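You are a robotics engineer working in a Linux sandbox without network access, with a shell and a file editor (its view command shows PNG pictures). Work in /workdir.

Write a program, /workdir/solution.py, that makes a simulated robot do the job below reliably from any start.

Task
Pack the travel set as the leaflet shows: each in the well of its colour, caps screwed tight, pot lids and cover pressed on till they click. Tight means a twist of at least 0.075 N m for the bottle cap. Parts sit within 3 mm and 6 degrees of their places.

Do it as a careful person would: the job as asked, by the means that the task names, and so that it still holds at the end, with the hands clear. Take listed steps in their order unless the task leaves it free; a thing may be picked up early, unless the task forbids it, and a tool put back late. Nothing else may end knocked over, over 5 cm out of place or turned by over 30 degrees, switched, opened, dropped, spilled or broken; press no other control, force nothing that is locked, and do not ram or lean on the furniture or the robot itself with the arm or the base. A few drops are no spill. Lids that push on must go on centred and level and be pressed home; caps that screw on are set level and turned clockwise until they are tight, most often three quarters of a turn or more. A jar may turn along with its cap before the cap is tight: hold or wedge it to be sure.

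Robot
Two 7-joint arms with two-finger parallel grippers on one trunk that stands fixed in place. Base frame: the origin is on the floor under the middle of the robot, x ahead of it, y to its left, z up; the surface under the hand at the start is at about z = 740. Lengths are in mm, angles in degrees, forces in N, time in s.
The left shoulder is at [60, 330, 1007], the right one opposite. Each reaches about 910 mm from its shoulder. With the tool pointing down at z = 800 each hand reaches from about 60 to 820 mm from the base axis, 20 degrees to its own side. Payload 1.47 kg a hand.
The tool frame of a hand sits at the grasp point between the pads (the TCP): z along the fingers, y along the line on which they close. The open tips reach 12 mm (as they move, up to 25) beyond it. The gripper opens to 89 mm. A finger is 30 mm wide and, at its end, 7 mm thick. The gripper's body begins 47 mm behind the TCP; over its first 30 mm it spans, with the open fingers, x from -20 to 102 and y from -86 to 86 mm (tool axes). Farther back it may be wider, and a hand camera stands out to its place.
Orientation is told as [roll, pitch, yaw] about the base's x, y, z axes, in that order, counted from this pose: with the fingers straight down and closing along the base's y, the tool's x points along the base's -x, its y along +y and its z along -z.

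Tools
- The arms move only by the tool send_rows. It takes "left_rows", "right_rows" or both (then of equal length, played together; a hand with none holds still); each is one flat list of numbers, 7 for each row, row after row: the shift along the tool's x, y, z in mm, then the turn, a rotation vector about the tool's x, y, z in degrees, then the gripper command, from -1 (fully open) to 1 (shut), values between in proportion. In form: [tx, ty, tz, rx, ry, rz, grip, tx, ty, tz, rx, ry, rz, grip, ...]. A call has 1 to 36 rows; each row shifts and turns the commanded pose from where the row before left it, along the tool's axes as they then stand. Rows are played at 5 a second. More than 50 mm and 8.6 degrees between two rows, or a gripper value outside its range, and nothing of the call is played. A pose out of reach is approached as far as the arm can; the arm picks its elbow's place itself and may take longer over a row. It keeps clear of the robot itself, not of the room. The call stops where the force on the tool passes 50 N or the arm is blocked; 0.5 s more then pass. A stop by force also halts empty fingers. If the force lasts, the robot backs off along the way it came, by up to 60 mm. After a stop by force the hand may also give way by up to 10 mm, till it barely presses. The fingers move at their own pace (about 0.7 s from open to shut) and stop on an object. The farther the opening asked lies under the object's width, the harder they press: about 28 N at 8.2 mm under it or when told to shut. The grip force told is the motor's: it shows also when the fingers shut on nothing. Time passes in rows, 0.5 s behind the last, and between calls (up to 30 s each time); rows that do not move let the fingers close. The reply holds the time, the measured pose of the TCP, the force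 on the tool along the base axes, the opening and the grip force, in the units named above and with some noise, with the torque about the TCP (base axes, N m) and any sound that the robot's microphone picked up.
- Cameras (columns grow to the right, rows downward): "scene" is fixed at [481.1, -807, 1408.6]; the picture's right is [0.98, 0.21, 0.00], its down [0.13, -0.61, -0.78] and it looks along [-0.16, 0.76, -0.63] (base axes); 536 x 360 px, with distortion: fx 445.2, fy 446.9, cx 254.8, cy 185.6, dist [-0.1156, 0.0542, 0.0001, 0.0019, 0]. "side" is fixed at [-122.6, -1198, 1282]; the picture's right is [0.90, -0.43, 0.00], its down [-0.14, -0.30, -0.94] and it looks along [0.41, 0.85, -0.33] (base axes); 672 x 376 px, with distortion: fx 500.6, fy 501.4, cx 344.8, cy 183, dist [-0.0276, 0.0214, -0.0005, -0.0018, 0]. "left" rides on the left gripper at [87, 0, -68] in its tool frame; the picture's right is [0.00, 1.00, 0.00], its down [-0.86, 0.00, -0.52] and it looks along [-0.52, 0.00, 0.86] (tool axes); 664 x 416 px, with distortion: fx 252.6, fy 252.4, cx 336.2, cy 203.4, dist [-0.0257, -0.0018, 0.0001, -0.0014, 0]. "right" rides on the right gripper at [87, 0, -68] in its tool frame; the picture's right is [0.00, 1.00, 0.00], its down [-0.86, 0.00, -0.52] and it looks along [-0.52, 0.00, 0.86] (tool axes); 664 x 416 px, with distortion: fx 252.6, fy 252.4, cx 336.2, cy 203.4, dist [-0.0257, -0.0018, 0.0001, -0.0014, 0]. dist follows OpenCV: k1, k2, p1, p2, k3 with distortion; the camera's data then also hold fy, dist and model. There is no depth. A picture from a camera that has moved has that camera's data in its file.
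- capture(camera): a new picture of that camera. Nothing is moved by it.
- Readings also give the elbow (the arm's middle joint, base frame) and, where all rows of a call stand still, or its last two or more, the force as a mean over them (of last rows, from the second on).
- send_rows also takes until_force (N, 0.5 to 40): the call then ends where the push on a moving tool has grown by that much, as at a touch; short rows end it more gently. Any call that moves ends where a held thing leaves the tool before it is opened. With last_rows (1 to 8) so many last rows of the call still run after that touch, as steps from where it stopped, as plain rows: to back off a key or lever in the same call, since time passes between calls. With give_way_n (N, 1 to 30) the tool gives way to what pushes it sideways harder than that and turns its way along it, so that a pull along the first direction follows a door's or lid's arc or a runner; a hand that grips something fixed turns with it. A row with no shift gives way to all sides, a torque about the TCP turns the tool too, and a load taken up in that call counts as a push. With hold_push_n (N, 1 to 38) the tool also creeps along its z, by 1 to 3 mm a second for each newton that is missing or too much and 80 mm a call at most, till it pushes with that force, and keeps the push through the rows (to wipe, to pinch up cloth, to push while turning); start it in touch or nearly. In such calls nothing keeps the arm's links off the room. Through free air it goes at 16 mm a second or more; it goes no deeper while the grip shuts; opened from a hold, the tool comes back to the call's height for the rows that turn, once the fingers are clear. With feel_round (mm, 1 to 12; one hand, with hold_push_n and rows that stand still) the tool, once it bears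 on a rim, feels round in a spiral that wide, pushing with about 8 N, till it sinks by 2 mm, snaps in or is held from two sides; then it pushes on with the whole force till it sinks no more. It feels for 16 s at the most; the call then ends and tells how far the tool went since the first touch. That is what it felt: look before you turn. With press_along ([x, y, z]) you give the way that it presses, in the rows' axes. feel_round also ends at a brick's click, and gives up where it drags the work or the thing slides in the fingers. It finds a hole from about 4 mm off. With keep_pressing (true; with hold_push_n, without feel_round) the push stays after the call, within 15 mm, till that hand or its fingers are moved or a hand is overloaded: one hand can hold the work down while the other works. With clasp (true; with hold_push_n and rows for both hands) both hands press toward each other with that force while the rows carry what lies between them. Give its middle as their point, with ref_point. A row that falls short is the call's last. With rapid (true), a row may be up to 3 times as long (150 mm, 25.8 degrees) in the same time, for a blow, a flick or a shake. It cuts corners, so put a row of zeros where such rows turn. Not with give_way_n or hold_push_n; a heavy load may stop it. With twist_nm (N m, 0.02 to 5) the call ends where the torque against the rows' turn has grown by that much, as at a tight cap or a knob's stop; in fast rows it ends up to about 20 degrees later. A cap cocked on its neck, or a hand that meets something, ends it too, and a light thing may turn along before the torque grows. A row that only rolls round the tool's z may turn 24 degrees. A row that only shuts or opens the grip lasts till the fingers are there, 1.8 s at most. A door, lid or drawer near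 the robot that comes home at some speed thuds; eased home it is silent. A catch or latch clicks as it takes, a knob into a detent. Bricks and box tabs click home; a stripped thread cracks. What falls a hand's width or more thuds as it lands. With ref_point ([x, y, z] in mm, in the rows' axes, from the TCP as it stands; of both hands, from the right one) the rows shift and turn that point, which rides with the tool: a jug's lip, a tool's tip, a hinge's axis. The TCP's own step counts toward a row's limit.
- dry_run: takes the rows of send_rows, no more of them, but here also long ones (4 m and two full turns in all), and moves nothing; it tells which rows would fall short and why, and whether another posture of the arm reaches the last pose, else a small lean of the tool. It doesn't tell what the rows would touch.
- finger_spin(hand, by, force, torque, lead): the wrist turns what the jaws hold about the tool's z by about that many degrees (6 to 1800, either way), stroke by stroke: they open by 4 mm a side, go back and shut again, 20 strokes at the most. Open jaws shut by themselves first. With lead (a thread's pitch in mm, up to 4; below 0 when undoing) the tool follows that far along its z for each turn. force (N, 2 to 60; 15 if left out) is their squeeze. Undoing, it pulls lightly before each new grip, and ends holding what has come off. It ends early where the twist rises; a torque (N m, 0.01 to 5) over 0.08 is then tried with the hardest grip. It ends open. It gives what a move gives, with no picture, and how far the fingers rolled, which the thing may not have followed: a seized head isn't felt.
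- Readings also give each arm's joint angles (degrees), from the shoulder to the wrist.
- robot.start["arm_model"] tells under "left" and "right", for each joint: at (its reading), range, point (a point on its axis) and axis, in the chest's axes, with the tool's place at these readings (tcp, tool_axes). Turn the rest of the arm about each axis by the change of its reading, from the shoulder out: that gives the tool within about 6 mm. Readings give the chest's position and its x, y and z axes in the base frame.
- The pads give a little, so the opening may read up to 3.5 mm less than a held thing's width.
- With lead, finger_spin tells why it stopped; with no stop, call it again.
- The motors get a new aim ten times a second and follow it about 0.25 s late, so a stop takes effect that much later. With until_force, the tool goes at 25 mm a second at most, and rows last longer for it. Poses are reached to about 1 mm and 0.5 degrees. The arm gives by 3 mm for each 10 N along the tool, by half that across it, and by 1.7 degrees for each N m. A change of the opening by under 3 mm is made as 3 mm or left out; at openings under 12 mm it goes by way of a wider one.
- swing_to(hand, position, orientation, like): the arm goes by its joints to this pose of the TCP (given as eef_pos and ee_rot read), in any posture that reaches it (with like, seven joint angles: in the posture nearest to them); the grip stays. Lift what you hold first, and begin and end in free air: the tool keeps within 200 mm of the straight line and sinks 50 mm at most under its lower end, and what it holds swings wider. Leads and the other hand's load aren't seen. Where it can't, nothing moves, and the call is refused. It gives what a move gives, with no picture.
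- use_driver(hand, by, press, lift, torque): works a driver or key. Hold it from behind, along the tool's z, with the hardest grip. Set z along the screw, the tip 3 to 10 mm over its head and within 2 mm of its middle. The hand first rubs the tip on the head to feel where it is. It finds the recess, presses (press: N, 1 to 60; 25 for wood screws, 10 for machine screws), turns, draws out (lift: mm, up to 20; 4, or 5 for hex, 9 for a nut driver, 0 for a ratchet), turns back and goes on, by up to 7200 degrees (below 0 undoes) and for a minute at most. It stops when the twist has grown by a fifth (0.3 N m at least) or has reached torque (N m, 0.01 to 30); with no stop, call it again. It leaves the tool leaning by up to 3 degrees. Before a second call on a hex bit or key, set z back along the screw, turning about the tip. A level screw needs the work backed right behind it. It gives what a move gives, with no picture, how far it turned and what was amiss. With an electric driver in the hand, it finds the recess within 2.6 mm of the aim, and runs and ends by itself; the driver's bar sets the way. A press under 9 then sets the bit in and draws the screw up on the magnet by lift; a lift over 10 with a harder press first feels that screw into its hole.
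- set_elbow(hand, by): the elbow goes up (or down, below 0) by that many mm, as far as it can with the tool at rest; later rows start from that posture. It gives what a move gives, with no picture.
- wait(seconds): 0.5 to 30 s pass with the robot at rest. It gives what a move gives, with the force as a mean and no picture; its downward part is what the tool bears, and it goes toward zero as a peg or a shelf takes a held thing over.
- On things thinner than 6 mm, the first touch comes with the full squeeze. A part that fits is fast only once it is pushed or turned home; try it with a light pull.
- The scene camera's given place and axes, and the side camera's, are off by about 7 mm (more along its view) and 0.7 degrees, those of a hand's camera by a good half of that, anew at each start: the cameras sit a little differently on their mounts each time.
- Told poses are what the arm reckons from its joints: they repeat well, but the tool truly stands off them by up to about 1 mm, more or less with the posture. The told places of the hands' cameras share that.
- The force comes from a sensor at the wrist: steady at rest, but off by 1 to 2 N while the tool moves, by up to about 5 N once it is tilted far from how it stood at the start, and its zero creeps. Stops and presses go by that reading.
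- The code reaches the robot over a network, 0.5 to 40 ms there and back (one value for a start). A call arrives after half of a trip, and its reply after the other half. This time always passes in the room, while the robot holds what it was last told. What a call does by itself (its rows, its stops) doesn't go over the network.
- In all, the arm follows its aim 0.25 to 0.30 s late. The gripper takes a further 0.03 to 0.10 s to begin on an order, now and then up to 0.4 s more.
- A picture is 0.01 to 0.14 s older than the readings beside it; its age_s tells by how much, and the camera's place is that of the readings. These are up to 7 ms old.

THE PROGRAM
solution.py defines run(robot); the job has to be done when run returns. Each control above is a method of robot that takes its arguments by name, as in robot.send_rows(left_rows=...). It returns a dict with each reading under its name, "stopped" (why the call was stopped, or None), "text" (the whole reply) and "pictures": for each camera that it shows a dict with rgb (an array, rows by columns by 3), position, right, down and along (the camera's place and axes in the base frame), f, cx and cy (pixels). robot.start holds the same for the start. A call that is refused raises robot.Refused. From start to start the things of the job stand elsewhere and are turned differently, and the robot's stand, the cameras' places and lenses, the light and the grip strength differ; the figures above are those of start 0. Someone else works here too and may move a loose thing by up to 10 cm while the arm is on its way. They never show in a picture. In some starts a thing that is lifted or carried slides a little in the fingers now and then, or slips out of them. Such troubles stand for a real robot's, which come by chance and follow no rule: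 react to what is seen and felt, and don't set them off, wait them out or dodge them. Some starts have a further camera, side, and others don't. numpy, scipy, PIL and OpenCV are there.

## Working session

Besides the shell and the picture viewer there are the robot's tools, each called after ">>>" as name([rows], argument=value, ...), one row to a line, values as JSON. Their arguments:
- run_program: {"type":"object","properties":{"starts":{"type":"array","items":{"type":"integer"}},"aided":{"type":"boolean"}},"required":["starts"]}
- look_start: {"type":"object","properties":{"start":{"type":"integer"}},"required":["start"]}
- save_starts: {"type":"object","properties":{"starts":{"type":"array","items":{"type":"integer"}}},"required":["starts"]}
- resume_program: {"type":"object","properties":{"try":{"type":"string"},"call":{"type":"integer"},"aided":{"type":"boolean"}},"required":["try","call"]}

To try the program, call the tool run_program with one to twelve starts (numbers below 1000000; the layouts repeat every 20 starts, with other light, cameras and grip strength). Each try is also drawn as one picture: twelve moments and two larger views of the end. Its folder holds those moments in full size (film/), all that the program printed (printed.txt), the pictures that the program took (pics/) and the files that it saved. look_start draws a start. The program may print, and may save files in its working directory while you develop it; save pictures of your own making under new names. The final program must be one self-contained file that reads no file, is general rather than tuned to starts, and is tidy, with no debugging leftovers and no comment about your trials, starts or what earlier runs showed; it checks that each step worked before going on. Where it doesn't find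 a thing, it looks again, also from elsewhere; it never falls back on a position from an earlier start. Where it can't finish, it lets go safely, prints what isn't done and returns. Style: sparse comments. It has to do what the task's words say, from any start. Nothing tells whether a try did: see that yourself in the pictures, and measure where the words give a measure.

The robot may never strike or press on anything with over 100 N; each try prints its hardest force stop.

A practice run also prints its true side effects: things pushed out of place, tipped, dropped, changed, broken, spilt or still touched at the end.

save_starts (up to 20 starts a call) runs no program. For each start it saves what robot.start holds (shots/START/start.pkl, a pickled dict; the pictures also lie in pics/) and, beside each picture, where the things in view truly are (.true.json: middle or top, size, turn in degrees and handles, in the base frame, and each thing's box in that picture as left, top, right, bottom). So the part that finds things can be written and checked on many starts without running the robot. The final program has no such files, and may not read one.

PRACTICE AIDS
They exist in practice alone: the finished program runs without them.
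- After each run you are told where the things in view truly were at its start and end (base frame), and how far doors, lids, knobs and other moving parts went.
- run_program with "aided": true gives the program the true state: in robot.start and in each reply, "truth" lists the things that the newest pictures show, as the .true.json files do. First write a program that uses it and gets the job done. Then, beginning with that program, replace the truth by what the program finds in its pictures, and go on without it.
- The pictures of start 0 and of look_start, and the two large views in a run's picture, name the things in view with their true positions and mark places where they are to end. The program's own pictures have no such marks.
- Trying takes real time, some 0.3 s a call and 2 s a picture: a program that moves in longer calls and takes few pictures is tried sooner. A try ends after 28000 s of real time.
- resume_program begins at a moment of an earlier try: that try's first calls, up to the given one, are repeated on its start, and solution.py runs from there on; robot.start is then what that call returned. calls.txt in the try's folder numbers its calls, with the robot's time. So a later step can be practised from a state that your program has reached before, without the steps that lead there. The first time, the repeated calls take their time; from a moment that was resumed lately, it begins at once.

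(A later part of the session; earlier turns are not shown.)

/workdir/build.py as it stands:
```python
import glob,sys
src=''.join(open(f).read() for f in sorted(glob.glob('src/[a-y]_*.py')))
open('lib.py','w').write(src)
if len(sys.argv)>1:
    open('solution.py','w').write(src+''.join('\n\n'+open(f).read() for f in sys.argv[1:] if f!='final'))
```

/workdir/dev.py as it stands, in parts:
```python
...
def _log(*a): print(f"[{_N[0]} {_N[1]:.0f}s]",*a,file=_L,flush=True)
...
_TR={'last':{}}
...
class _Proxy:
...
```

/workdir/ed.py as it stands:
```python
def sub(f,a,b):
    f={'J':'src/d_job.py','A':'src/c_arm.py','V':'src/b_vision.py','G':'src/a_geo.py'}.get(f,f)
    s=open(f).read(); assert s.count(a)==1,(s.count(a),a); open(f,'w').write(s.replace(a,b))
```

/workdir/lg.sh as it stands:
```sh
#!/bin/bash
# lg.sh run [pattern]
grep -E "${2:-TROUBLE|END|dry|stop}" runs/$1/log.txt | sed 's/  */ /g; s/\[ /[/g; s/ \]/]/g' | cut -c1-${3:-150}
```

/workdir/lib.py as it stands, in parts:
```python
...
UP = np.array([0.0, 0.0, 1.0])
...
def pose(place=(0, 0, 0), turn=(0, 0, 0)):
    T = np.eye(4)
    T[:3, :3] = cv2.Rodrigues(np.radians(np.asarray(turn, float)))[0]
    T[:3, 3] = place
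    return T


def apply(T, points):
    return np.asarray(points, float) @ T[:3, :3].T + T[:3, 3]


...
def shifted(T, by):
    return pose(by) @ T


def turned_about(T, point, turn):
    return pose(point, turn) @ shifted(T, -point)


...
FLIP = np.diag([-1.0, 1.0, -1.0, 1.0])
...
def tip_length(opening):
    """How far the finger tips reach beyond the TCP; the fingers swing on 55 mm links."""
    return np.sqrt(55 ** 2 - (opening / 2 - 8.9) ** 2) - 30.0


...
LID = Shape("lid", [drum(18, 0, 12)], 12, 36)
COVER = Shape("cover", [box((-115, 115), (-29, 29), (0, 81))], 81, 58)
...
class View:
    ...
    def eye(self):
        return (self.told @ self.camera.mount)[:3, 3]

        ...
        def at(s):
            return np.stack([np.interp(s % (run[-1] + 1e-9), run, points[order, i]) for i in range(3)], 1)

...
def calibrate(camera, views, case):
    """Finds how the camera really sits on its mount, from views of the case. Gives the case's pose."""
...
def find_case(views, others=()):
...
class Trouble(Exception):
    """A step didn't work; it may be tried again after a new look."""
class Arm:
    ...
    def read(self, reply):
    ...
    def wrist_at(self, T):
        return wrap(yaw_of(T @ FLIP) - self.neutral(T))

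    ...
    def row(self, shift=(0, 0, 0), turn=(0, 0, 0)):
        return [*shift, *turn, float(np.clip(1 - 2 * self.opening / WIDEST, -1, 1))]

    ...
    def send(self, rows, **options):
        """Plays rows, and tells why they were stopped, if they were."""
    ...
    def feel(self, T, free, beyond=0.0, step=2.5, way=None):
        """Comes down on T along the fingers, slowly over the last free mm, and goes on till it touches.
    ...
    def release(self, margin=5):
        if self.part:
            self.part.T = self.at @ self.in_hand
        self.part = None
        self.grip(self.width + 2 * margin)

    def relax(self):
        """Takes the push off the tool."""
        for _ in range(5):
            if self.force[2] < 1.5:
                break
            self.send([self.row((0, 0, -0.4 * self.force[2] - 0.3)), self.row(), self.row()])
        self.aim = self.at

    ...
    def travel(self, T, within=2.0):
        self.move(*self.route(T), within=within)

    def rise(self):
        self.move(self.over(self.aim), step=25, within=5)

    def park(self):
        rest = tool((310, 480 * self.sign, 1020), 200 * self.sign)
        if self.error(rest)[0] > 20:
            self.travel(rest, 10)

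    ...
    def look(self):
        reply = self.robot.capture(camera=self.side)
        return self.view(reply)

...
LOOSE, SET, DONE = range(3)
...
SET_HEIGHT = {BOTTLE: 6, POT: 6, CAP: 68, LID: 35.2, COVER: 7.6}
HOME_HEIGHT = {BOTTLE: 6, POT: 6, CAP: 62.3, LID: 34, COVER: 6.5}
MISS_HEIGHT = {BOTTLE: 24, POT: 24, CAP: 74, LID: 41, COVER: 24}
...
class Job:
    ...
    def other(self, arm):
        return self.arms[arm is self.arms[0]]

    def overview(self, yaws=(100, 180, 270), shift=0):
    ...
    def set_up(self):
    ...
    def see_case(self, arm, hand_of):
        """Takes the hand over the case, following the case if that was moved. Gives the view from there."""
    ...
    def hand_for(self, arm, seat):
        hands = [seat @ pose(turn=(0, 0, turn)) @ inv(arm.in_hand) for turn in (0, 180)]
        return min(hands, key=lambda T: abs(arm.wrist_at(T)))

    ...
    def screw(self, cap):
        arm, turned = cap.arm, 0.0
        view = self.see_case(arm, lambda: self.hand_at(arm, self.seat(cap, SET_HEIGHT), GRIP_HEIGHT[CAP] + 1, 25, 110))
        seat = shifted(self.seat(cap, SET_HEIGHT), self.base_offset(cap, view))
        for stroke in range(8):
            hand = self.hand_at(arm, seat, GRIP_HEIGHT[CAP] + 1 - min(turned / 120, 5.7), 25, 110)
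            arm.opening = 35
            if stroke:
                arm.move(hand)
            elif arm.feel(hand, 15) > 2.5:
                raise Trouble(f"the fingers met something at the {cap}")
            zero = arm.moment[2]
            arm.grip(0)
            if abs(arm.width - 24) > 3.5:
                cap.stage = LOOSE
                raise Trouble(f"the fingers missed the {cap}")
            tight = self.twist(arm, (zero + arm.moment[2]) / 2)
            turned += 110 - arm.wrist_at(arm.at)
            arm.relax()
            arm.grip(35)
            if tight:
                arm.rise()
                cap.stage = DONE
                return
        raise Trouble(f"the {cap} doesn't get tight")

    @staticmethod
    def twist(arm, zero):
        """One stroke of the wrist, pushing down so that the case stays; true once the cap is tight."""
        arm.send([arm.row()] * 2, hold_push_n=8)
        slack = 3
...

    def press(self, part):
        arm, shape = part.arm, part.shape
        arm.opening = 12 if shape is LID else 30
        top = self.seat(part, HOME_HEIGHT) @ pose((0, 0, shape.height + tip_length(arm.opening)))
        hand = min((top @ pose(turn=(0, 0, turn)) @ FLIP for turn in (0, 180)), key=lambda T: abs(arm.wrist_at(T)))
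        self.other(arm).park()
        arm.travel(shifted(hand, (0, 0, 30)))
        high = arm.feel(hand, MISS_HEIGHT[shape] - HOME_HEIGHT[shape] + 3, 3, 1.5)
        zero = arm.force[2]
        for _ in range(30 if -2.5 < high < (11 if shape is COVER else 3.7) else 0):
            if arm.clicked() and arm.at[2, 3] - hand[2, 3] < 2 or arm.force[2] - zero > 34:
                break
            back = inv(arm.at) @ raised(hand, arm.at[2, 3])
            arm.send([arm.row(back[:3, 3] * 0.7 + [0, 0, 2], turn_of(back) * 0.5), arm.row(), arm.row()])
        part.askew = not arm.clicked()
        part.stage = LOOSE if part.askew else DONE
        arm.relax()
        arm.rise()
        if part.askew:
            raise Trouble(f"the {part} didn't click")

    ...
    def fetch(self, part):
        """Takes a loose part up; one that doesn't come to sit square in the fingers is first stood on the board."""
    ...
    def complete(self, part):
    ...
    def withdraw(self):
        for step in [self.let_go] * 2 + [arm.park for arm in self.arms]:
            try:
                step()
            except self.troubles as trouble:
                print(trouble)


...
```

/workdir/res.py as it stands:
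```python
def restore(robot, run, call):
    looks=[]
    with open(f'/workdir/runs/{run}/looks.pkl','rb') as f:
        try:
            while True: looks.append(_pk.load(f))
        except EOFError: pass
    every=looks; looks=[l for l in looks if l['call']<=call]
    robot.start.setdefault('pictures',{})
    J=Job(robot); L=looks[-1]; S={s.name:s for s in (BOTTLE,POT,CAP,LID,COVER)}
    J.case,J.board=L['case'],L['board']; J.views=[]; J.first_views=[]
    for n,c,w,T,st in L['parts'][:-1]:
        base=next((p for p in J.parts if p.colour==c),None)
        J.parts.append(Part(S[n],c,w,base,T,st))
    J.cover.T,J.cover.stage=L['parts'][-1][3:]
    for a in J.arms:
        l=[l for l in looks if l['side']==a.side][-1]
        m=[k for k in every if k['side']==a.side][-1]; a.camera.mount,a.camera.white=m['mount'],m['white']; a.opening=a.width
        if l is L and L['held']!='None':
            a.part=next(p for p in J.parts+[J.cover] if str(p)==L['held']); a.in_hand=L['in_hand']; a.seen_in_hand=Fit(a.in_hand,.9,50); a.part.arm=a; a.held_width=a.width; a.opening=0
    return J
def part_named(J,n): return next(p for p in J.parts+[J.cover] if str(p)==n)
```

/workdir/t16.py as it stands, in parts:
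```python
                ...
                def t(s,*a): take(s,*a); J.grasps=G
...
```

```bash
cd /workdir && python - <<'E'
from ed import sub
sub('J',"""    def press(self, part):
        arm, shape = part.arm, part.shape
        arm.opening = 12 if shape is LID else 30
        top = self.seat(part, HOME_HEIGHT) @ pose((0, 0, shape.height + tip_length(arm.opening)))
        hand = min((top @ pose(turn=(0, 0, turn)) @ FLIP for turn in (0, 180)), key=lambda T: abs(arm.wrist_at(T)))
        self.other(arm).park()
        arm.travel(shifted(hand, (0, 0, 30)))
        high = arm.feel(hand, MISS_HEIGHT[shape] - HOME_HEIGHT[shape] + 3, 3, 1.5)
        zero = arm.force[2]
        for _ in range(30 if -2.5 < high < (11 if shape is COVER else 3.7) else 0):
""","""    def touch_top(self, part):
        \"\"\"Sets the finger tips on a part. Gives the hand's pose once the part is home, and how far off that is.\"\"\"
        arm, shape = part.arm, part.shape
        arm.opening = 30 if shape is COVER else 12
        top = self.seat(part, HOME_HEIGHT) @ pose((0, 0, shape.height + tip_length(arm.opening)))
        hand = min((top @ pose(turn=(0, 0, turn)) @ FLIP for turn in (0, 180)), key=lambda T: abs(arm.wrist_at(T)))
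        self.other(arm).park()
        arm.travel(shifted(hand, (0, 0, 30)))
        return hand, arm.feel(hand, MISS_HEIGHT[shape] - HOME_HEIGHT[shape] + 3, 3, 1.5)

    def press(self, part):
        arm, (hand, high) = part.arm, self.touch_top(part)
        zero = arm.force[2]
        for _ in range(30 if -2.5 < high < (11 if part is self.cover else 3.7) else 0):
""")
sub('J',"""            if tight:
                arm.rise()
                cap.stage = DONE
                return
        raise Trouble(f"the {cap} doesn't get tight")
""","""            if tight:
                break
        else:
            raise Trouble(f"the {cap} doesn't get tight")
        cap.askew = turned < 400 and self.touch_top(cap)[1] > 3
        cap.stage = LOOSE if cap.askew else DONE
        arm.rise()
        if cap.askew:
            raise Trouble(f"the {cap} is cocked")
""")
E
cat > t17.py <<'E'
def run(robot):
    robot=_Proxy(robot); J=restore(robot,'029_start21',109)
    for name,tilt in (('pink cap',8),('blue cap',14),('green cap',22)):
        cap=part_named(J,name); _log('SCENARIO',name,tilt); J.fetch(cap); arm=cap.arm
        J.see_case(arm,lambda: J.hand_for(arm,J.seat(cap,SET_HEIGHT)))
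        seat=J.seat(cap,SET_HEIGHT); hand=J.hand_for(arm,seat)
        hand=turned_about(hand,apply(seat,(0,0,6)),hand[:3,1]*tilt)
        arm.feel(hand,14,4,1.2,-UP); z=arm.moment[2]
        for i in range(6):
            s=arm.send([arm.row(turn=(0,0,10))]*2+[arm.row()]*2,hold_push_n=8); _log('  twist',round(arm.moment[2]-z,3),arm.at[:3,3].round(1),s)
        arm.relax(); arm.release(); cap.stage=SET; arm.rise(); arm.look()
        _log('  truth',[(t['centre'],t['tilt']) for t in _TR['now'] if 'cap' in t['name'] and norm(t['centre']-seat[:3,3])<30])
        try: J.complete(cap)
        except Trouble: break
    J.withdraw(); _log('END',[str(p) for p in J.parts+[J.cover] if p.stage!=DONE])
E
python build.py dev.py res.py t17.py
```

```text
(no output)
```

>>> resume_program(try="029_start21", call=109, aided=true)

```text
start 21: the program ran to its end; ended at 740 s after 382 calls; force stops 0; side effects: none; picture: runs/041_start21/film.png
truly, at the start (base frame, mm): travel case middle [403.0, -65.0, 758.0], turned -90.0 degrees; travel bottle middle [298.0, -187.0, 780.0], turned -151.0 degrees; cream pot middle [420.0, 95.0, 761.0], turned -34.0 degrees; travel bottle middle [323.0, -5.0, 780.0], turned -90.0 degrees; cream pot middle [302.0, -262.0, 757.0], turned -62.0 degrees; travel bottle middle [417.0, -277.0, 774.0], turned -121.0 degrees; bottle cap middle [256.0, -42.0, 754.0], turned -105.0 degrees; pot lid middle [333.0, 96.0, 750.0], turned -23.0 degrees; bottle cap middle [265.0, -128.0, 754.0], turned 126.0 degrees; pot lid middle [258.0, 113.0, 746.0], turned 10.0 degrees; bottle cap middle [240.0, -283.0, 748.0], turned -25.0 degrees; case cover middle [490.0, -65.0, 786.0], turned -90.0 degrees; travel leaflet middle [685.0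, -98.0, 873.0], turned -82.0 degrees; folded white t-shirt middle [568.0, -564.0, 770.0], turned -89.0 degrees; folded teal t-shirt middle [574.0, -558.0, 750.0], turned -91.0 degrees; black work board middle [378.0, -65.0, 743.0], turned -90.0 degrees
truly, at the end (base frame, mm): travel case middle [412.0, -72.0, 758.0], turned -92.0 degrees; travel bottle middle [415.0, 14.0, 786.0], turned -94.0 degrees; cream pot middle [421.0, 97.0, 761.0], turned -33.0 degrees; travel bottle middle [412.0, -73.0, 786.0], turned -93.0 degrees; cream pot middle [302.0, -262.0, 757.0], turned -62.0 degrees; travel bottle middle [409.0, -159.0, 786.0], turned -94.0 degrees; bottle cap middle [415.0, 14.0, 817.0], turned -104.0 degrees; pot lid middle [334.0, 97.0, 750.0], turned -22.0 degrees; bottle cap middle [412.0, -73.0, 817.0], turned 59.0 degrees; pot lid middle [258.0, 113.0, 746.0], turned 10.0 degrees; bottle cap middle [409.0, -159.0, 817.0], turned 42.0 degrees; case cover middle [491.0, -63.0, 786.0], turned -90.0 degrees; yellow t-shirt middle [332.0, -552.0, 763.0], its own corners (two of the hem, then the upper outer ends) [[243.0, -572.0, 742.0], [313.0, -631.0, 755.0], [388.0, -640.0, 751.0], [297.0, -451.0, 741.0]], the middle of its top edge [439.0, -585.0, 754.0], 24% lying open; folded white t-shirt middle [568.0, -564.0, 770.0], turned -89.0 degrees; folded teal t-shirt middle [574.0, -558.0, 750.0], turned -91.0 degrees
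the fingers missed the green cap
```

```bash
cd /workdir && ./lg.sh 041_start21 "SCEN|twist|truth|take|TROUBLE|END|feel|heard" 110 | grep -v "stop \[" | head -70
```

```text
[0 0s] SCENARIO pink cap 8
[8 167s] feel pick right [256.2 -41.8 775.6] left -0.3 off [0.3 0.1] [0.3 0.3 0.4]
[9 168s] take pink cap right w24.8 yaw -124 pitch -0 j7 -0.5 [-0.2 -0. 21.1]
[18 179s] feel run right [402.2 18.7 845.] left 1.6 off [-0.4 -0.1] [0.3 0.1 1.]
[19 180s] twist 0.0 [403.2 20.2 844.4] None
[20 182s] twist 0.01 [404.3 20.5 844.] None
[21 183s] twist 0.02 [405. 19.4 844.1] None
[22 184s] twist 0.02 [405.1 18.8 843.9] None
[23 186s] twist 0.03 [404. 19. 843.7] None
[24 187s] twist 0.02 [403.5 19.2 843.3] None
[29 192s] truth [([401.0, 27.0, 822.0], 0)]
[36 204s] feel screw right [401. 27.6 844.2] left -0.7 off [0. 0.] [0.3 0.3 0.4]
[71 265s] SCENARIO blue cap 14
[79 278s] feel pick right [265.3 -127.6 776.6] left 0.7 off [0.1 -0.1] [0.1 0.5 0.6]
[80 280s] take blue cap right w24.8 yaw -142 pitch -0 j7 13.3 [-0. -0. 22.]
[89 290s] feel run right [404.5 -63.5 851.6] left 7.8 off [1.8 0.] [0.1 0.2 1.3]
[90 292s] twist 0.02 [404.2 -63. 848.3] None
[91 293s] twist 0.02 [405.4 -60.7 844.5] None
[92 294s] twist 0.01 [405.5 -61.1 844.7] None
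[93 296s] twist 0.0 [405.4 -61. 844.8] None
[94 297s] twist 0.01 [405.5 -61.2 844.7] None
[95 299s] twist 0.01 [405.6 -61.2 844.4] None
[100 303s] truth [([405.0, -55.0, 823.0], 0)]
[107 315s] feel screw right [404.4 -54.6 844.2] left -0.7 off [0.2 -0.2] [0.1 0.3 0.5]
[152 397s] SCENARIO green cap 22
[161 413s] feel pick left [238.4 -283.4 769.5] left -0.4 off [0.3 0.4] [0. -0.3 0.5]
[162 415s] take green cap left w24.8 yaw 109 pitch -0 j7 20.5 [-0.3 0. 21.1]
[171 425s] feel run left [404.2 -132.6 851.7] left 9.7 off [4.3 0.2] [0.3 -0.3 1.3]
[172 426s] twist 0.0 [405. -134.6 850.9] None
[173 428s] twist 0.01 [404.8 -134.9 850.] None
[174 429s] twist 0.02 [405. -134.9 848.6] None
[175 430s] twist 0.04 [405.3 -135.2 847.1] None
[176 432s] twist 0.03 [405.2 -135.7 845.8] None
[177 433s] twist 0.04 [405.6 -136.6 844.6] None
[182 438s] truth []
[197 462s] feel screw left [410.1 -158.3 844.7] left -0.2 off [0.6 0.2] [0.4 -0.2 0.3]
[198 463s] TROUBLE the fingers missed the green cap
[246 528s] feel pick right [363.1 -45.2 782.] left -0.4 off [0.8 0.1] [-0.3 1. 0.4]
[247 529s] take green cap right w24.8 yaw 175 pitch 0 j7 51.5 [5.1 -0. 23.5]
[255 547s] feel set_aside right [278.6 -79.1 780.8] left -0.9 off [0.4 0.] [-0.4 0.7 0.3]
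[280 582s] feel pick right [278.3 -56.5 775.7] left -0.8 off [0.4 -0.] [-0.3 1.1 0.1]
[281 583s] take green cap right w24.8 yaw -89 pitch -35 j7 -19.5 [-4.2 0. 24.]
[289 602s] feel set_aside right [302.4 -63.9 772.5] left 1.0 off [1.4 -0.4] [-1. 1.1 0.5]
[314 634s] feel pick right [319.3 -63.8 776.9] left 1.0 off [0.1 -0.2] [-0.4 0.9 0.3]
[315 634s] take green cap right w24.8 yaw -102 pitch 0 j7 -39.3 [-0. 0. 22.4]
[326 646s] feel put_in right [409.4 -159.4 845.1] left 0.2 off [0.1 -0.] [-0.4 1. 0.3]
[336 657s] feel screw right [409.4 -158.8 844.5] left -0.4 off [-0.2 0.5] [-0.3 0.8 0.1]
[382 740s] END ['yellow pot', 'purple pot', 'yellow lid', 'purple lid', 'cover']
```

```bash
cd /workdir && python - <<'E'
from ed import sub
sub('J',"""    def set_up(self):
        for shift in (0, 80, -60):
            views = self.first_views + self.overview(shift=shift)
            found = find_case(views)
            if found.score > 0.15:
                break
        else:
            raise Trouble("the case wasn't found")
        self.first_views = []
        for arm in self.arms:
""","""    def set_up(self, shift):
        \"\"\"Finds the case, calibrates both cameras on it, reads its wells' colours and finds the parts.\"\"\"
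        for arm in self.arms:
            arm.camera.mount = np.eye(4)
        views = self.first_views * (shift == 0) + self.overview(shift=shift)
        found = find_case(views)
        if found.score < 0.15:
            raise Trouble("the case wasn't found")
        for arm in self.arms:
""")
sub('J',"""        self.set_up()
        for part in self.parts + [self.cover]:
            self.complete(part)
""","""        for shift in (0, 80, -60, 30):
            try:
                self.set_up(shift)
                break
            except self.troubles as trouble:
                print(trouble)
        else:
            raise Trouble("gave up on the case")
        for part in self.parts + [self.cover]:
            self.complete(part)
""")
sub('J',"""            if not fitted.good:
                fitted = calibrate(arm.camera, close, find_case(close).T)
""","")
sub('J',"""            own = [v for v in views if v.camera is arm.camera] + close
            fitted = calibrate(arm.camera, own, found.T)
""","""            if len(close) < 2:
                raise Trouble(f"the {arm.side} camera can't be brought to the case")
            own = [v for v in views if v.camera is arm.camera] + close
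            fitted = calibrate(arm.camera, own, found.T)
""")
E
python build.py; awk 'length>120 {print FILENAME": "FNR": "length}' src/*.py; python - <<'E'
import ast,re
src=open('/workdir/lib.py').read(); t=ast.parse(src)
names=set()
for n in ast.walk(t):
    if isinstance(n,(ast.FunctionDef,ast.ClassDef)): names.add(n.name)
    if isinstance(n,(ast.Import,ast.ImportFrom)): names|={(a.asname or a.name) for a in n.names}
for n in t.body:
    if isinstance(n,ast.Assign): names|={x.id for tg in n.targets for x in ast.walk(tg) if isinstance(x,ast.Name)}
print([n for n in names if len(re.findall(r'\b'+n+r'\b',src))<2])
for f in ast.walk(t):
    if isinstance(f,ast.FunctionDef):
        used={x.id for x in ast.walk(f) if isinstance(x,ast.Name) and isinstance(x.ctx,ast.Load)}
        st={x.id for x in ast.walk(f) if isinstance(x,ast.Name) and isinstance(x.ctx,ast.Store)}|{a.arg for a in f.args.args}
        u=st-used-{'_','self'}
        if u: print(f.name,u)
E
grep -n "others=()" src/b_vision.py; grep -n "find_case(\|find_cover(" src/*.py
```

```text
src/b_vision.py: 544: 122
src/b_vision.py: 656: 122
src/d_job.py: 428: 121
src/d_job.py: 574: 127
['__str__']
pick {'opening'}
318:def fit(shape, colour, views, T, sigmas, reaches=(6, 3, 2), others=(), axes=None, riders=(), sunk=0):
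439:def find_case(views, others=()):
471:def find_cover(views, others=()):
582:def settle(shape, colour, views, T, board, others=()):
634:def fallen(shape, colour, views, spot, ground, others=()):
src/b_vision.py:439:def find_case(views, others=()):
src/b_vision.py:471:def find_cover(views, others=()):
src/d_job.py:107:        found = find_case(views)
src/d_job.py:165:        cover, found = self.cover, find_cover(views)
src/d_job.py:206:            found = find_case(views)
```

```bash
cd /workdir && ls && wc -l src/*.py && cat src/a_geo.py src/c_arm.py
```

```text
bak
base.py
build.py
cal0.npy
chk.py
dev.py
dev_survey.py
ed.py
fallback_v1.py
geo.py
lg.sh
lib.py
lk.py
load.py
mont.py
off.py
pics
prep.py
res.py
resume.json
runs
shots
solution.py
src
st.py
start0
t1.py
t10.py
t11.py
t12.py
t13.py
t14.py
t15.py
t16.py
t17.py
t2.py
t3.py
t4.py
t5.py
t6.py
t7.py
t8.py
t9.py
truth.py
v1.py
v10.py
v11.py
v12.py
v13.py
v2.py
v20.py
v21.py
v22.py
v23.py
v3.py
v4.py
v5.py
v6.py
v7.py
v8.py
v9.py
  105 src/a_geo.py
  678 src/b_vision.py
  218 src/c_arm.py
  734 src/d_job.py
 1735 total
"""Packs the travel set: bottles, caps, pots, lids and cover, seen through the hand cameras."""
import itertools
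from dataclasses import dataclass
from functools import cached_property

import cv2
import numpy as np
from numpy.linalg import inv, norm
from scipy.spatial import ConvexHull, cKDTree
from scipy.spatial.transform import Rotation

UP = np.array([0.0, 0.0, 1.0])
TABLE = 740.0
FLOOR = TABLE + 6.0
WIDEST = 88.8


# ---- geometry

def pose(place=(0, 0, 0), turn=(0, 0, 0)):
    T = np.eye(4)
    T[:3, :3] = cv2.Rodrigues(np.radians(np.asarray(turn, float)))[0]
    T[:3, 3] = place
    return T


def apply(T, points):
    return np.asarray(points, float) @ T[:3, :3].T + T[:3, 3]


def turn_of(T):
    return Rotation.from_matrix(T[:3, :3]).as_rotvec(degrees=True)


def unit(v):
    return v / (norm(v, axis=-1, keepdims=True) + 1e-12)


def wrap(angle, period=360):
    return (angle + period / 2) % period - period / 2


def between(a, b):
    return np.degrees(np.arctan2(norm(np.cross(a, b)), np.dot(a, b)))


def swing(a, b):
    """The shortest turn that takes direction a to b."""
    return pose(turn=unit(np.cross(a, b)) * between(a, b))


def standing(place, yaw=0.0, up=UP):
    return pose(place) @ swing(UP, up) @ pose(turn=(0, 0, yaw))


def yaw_of(T):
    level = swing(T[:3, 2], UP) @ T
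    return np.degrees(np.arctan2(level[1, 0], level[0, 0]))


def leaning(T):
    return between(T[:3, 2], UP)


def frame_of(place, y, z):
    T = pose(place)
    T[:3, :3] = np.stack([np.cross(y, z), y, z], 1)
    return T


def shifted(T, by):
    return pose(by) @ T


def turned_about(T, point, turn):
    return pose(point, turn) @ shifted(T, -point)


def raised(T, z):
    return shifted(T, (0, 0, z - T[2, 3]))


FLIP = np.diag([-1.0, 1.0, -1.0, 1.0])


def tool(place, yaw=0.0, up=UP):
    """A tool pose whose fingers point against up."""
    return standing(place, yaw, up) @ FLIP


def tip_length(opening):
    """How far the finger tips reach beyond the TCP; the fingers swing on 55 mm links."""
    return np.sqrt(55 ** 2 - (opening / 2 - 8.9) ** 2) - 30.0


def solve(residuals, sigmas, scale, rounds=3, x=None):
    """Robust Gauss-Newton fit with a prior of zero on each unknown."""
    sigmas = np.asarray(sigmas, float)
    x = np.zeros(len(sigmas)) if x is None else x
    for i in range(rounds):
        r = residuals(x)
        J = np.stack([(residuals(x + e) - r) / 1e-3 for e in np.eye(len(x)) * 1e-3], 1)
        w = (1 + (r / scale) ** 2) ** (-2.0 if i else -1.0)
        x = x - np.linalg.solve(J.T @ (J * w[:, None]) + np.diag(sigmas ** -2), J.T @ (w * r) + x / sigmas ** 2)
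    return x, residuals(x)


# ---- arms

CLEAR = FLOOR + 100
BODY = np.vstack([box((-37, 105), (-55, 55), (-47,)), box((-62,), (-20, 20), (-72,))])
PITCHES = (-35, 55)  # how far a hand near the table may lean, with its camera down and up


class Trouble(Exception):
    """A step didn't work; it may be tried again after a new look."""


class Arm:
    def __init__(self, robot, side):
        self.robot, self.side = robot, side
        self.sign = 1 if side == "left" else -1
        self.shoulder = np.array([60.0, 330.0 * self.sign])
        self.camera = Camera()
        self.opening = WIDEST
        self.part = None
        self.in_hand = self.seen_in_hand = self.held_width = None
        self.droop = 0.0  # how much lower than reckoned its load may hang
        self.sounds = []
        self.read(robot.start)
        self.aim = self.at

    def read(self, reply):
        self.at = pose(reply[self.side + "_eef_pos"])
        self.at[:3, :3] = Rotation.from_euler("xyz", reply[self.side + "_ee_rot"], degrees=True).as_matrix()
        self.at = self.at @ FLIP
        self.width = reply[self.side + "_grip_width"]
        self.force = np.array(reply[self.side + "_contact_force"])
        self.moment = np.array(reply[self.side + "_moment"])
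        self.wrist = reply[self.side + "_joint angles"][6]
        self.sounds += [line for line in reply.get("text", "").splitlines() if line.startswith("heard")]

    def clicked(self):
        return any("snap" in sound or "click" in sound for sound in self.sounds)

    def neutral(self, T):
        """The yaw at which the wrist is in the middle of its range."""
        d = T[:2, 3] - self.shoulder
        return np.degrees(np.arctan2(d[1], d[0])) + 180 * self.sign

    def wrist_at(self, T):
        return wrap(yaw_of(T @ FLIP) - self.neutral(T))

    def path(self, targets, step=45.0, turn=8.0):
        """Poses along straight lines; the hand turns the way round that its wrist allows."""
        poses, A = [], self.aim
        now = self.neutral(A) + self.sign * self.wrist
        yaw = now + wrap(yaw_of(A @ FLIP) - now)
        for B in targets:
            by = self.neutral(B) + self.wrist_at(B) - yaw
            if abs(wrap(by)) < 20:
                by = wrap(by)
            for n in itertools.count(int(max(norm(B[:3, 3] - A[:3, 3]) / step, abs(by) / turn)) + 1):
                mixes = [(A + (B - A) * s, yaw + by * s) for s in np.arange(1, n + 1) / n]
                leg = [tool(mix[:3, 3], angle, -unit(mix[:3, 2])) for mix, angle in mixes]
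                if all(norm(turn_of(inv(P) @ Q)) < turn for P, Q in zip([A] + leg, leg)):
                    break
            poses += leg
            A, yaw = B, yaw + by
        return poses

    def row(self, shift=(0, 0, 0), turn=(0, 0, 0)):
        return [*shift, *turn, float(np.clip(1 - 2 * self.opening / WIDEST, -1, 1))]

    def rows(self, poses):
        steps = [inv(A) @ B for A, B in zip([self.aim] + poses, poses)]
        return [self.row(D[:3, 3], turn_of(D)) for D in steps]

    def send(self, rows, **options):
        """Plays rows, and tells why they were stopped, if they were."""
        for i in range(0, len(rows), 36):
            reply = self.robot.send_rows(**{self.side + "_rows": np.ravel(rows[i:i + 36]).tolist()}, **options)
            self.read(reply)
            for row in rows[i:i + 36]:
                self.aim = self.aim @ pose(row[:3], row[3:6])
            if reply["stopped"]:
                self.aim = self.at
            if self.part and (self.width < self.held_width - 5 or "left the tool" in (reply["stopped"] or "")):
                part, self.part = self.part, None
                part.T = None
                raise Trouble(f"the {part} slipped out of the fingers")
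            if reply["stopped"]:
                return reply["stopped"]
        return None

    def reaches(self, targets):
        rows = self.rows(self.path(targets, 150, 30))
        reply = self.robot.dry_run(**{self.side + "_rows": np.ravel(rows[:36]).tolist()})
        return "fall short" not in reply["text"]

    def error(self, T):
        return norm(T[:3, 3] - self.at[:3, 3]), norm(turn_of(inv(self.at) @ T))

    def move(self, *targets, step=45.0, within=2.0):
        """Goes through free air."""
        for _ in range(3):
            stopped = self.send(self.rows(self.path(targets, step)) + [self.row()])
            targets = targets[-1:]
            shift, turn = self.error(targets[0])
            if shift > 2 or turn > 1:
                self.aim = self.at
            if shift < within and turn < 0.6 * within:
                return
            if stopped and norm(self.force) > 5:
                raise Trouble(f"the {self.side} arm was stopped on its way")
        if shift > within + 2 or turn > within + 1:
            raise Trouble(f"the {self.side} arm can't reach its place")

    def feel(self, T, free, beyond=0.0, step=2.5, way=None):
        """Comes down on T along the fingers, slowly over the last free mm, and goes on till it touches.

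        The joints have some play, so the aim is corrected on the way. Tells how much of the way was left.
        """
        way, bias = T[:3, 2] if way is None else way, np.zeros(3)
        for height in (free + 10, free + 6, free + 3, free):
            rows = self.rows(self.path([shifted(T, bias - way * height)], 25))
            stopped = self.send(rows + [self.row()], **({"until_force": 7} if len(rows) > 1 else {}))
            off = (self.at - T)[:3, 3]
            aside = off - way * (off @ way)
            if norm(aside) > 4 or off @ way < -height - 4:
                if stopped or height < free + 5:
                    raise Trouble(f"the {self.side} arm was stopped on its way")
                self.aim = self.at
            elif norm(aside) > 0.3:
                bias -= 0.6 * aside
        self.send(self.rows(self.path([shifted(T, bias + way * beyond)], step)), until_force=3.5)
        return (T - self.at)[:3, 3] @ way

    def grip(self, opening):
        self.opening = min(opening, WIDEST)
        self.send([self.row()])

    def take(self, part, width):
        self.grip(0)
        if abs(self.width - width + 1) > 4:
            raise Trouble(f"the fingers missed the {part}")
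        self.part, self.held_width, part.arm = part, self.width, self
        self.droop = part.shape.height / 4
        self.in_hand = inv(self.at) @ part.T
        self.in_hand[1, 3] -= part.shape.middle(self.in_hand)[1]

    def release(self, margin=5):
        if self.part:
            self.part.T = self.at @ self.in_hand
        self.part = None
        self.grip(self.width + 2 * margin)

    def relax(self):
        """Takes the push off the tool."""
        for _ in range(5):
            if self.force[2] < 1.5:
                break
            self.send([self.row((0, 0, -0.4 * self.force[2] - 0.3)), self.row(), self.row()])
        self.aim = self.at

    def over(self, T):
        """The pose over T at which the hand and its load are above everything on the table."""
        lowest = apply(T, np.vstack([*hand_pieces(self.width), BODY]))[:, 2].min()
        if self.part:
            lowest = min(lowest, self.part.shape.lowest(T @ self.in_hand) - self.droop)
        return shifted(T, (0, 0, max(CLEAR - lowest, 0)))

    def route(self, T):
        return [self.over(self.aim), self.over(T)]

    def travel(self, T, within=2.0):
        self.move(*self.route(T), within=within)

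    def rise(self):
        self.move(self.over(self.aim), step=25, within=5)

    def park(self):
        rest = tool((310, 480 * self.sign, 1020), 200 * self.sign)
        if self.error(rest)[0] > 20:
            self.travel(rest, 10)

    def view(self, reply):
        return View(reply["pictures"][self.side], self.camera, self.at, self.width)

    def look(self):
        reply = self.robot.capture(camera=self.side)
        return self.view(reply)

    def look_from(self, T):
        """A view from there, in a list; the list is empty where the arm can't go there."""
        if not self.reaches(self.route(T)):
            return []
        self.travel(T, 12)
        return [self.look()]


def hand_gap(hand, opening, points):
    """How far the hand stays from the points."""
    half, tip = opening / 2, tip_length(opening)
    p = apply(inv(hand), points[norm(points - hand[:3, 3], axis=1) < 220])
    blocks = [(-15, 15, half + 7, tip), (-15, 15, half + 13, tip - 8), (-20, 20, half + 25, tip - 36),
              (-20, 20, half + 43, tip - 52), (-37, 105, 55, -47), (-62, 0, 20, -72)]
    gap = 50.0
    for back, front, side, end in blocks:
        out = np.c_[np.maximum(back - p[:, 0], p[:, 0] - front), abs(p[:, 1]) - side, p[:, 2] - end]
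        gap = min(gap, np.min(norm(np.maximum(out, 0), axis=1) + np.minimum(out.max(1), 0), initial=gap))
    return gap


def resting_pitch(in_hand):
    """How the hand must lean to set down what it holds, and how many quarter turns from upright that then is."""
    up = in_hand[:3, 2]
    if abs(up[1]) > 0.7:
        return 0.0, 1
    for quarters in (0, 1, -1, 2):
        pitch = wrap(np.degrees(np.arctan2(up[0], -up[2])) + 90 * quarters)
        if PITCHES[0] - 8 < pitch < PITCHES[1] + 8:
            return np.clip(pitch, *PITCHES), abs(quarters)
```

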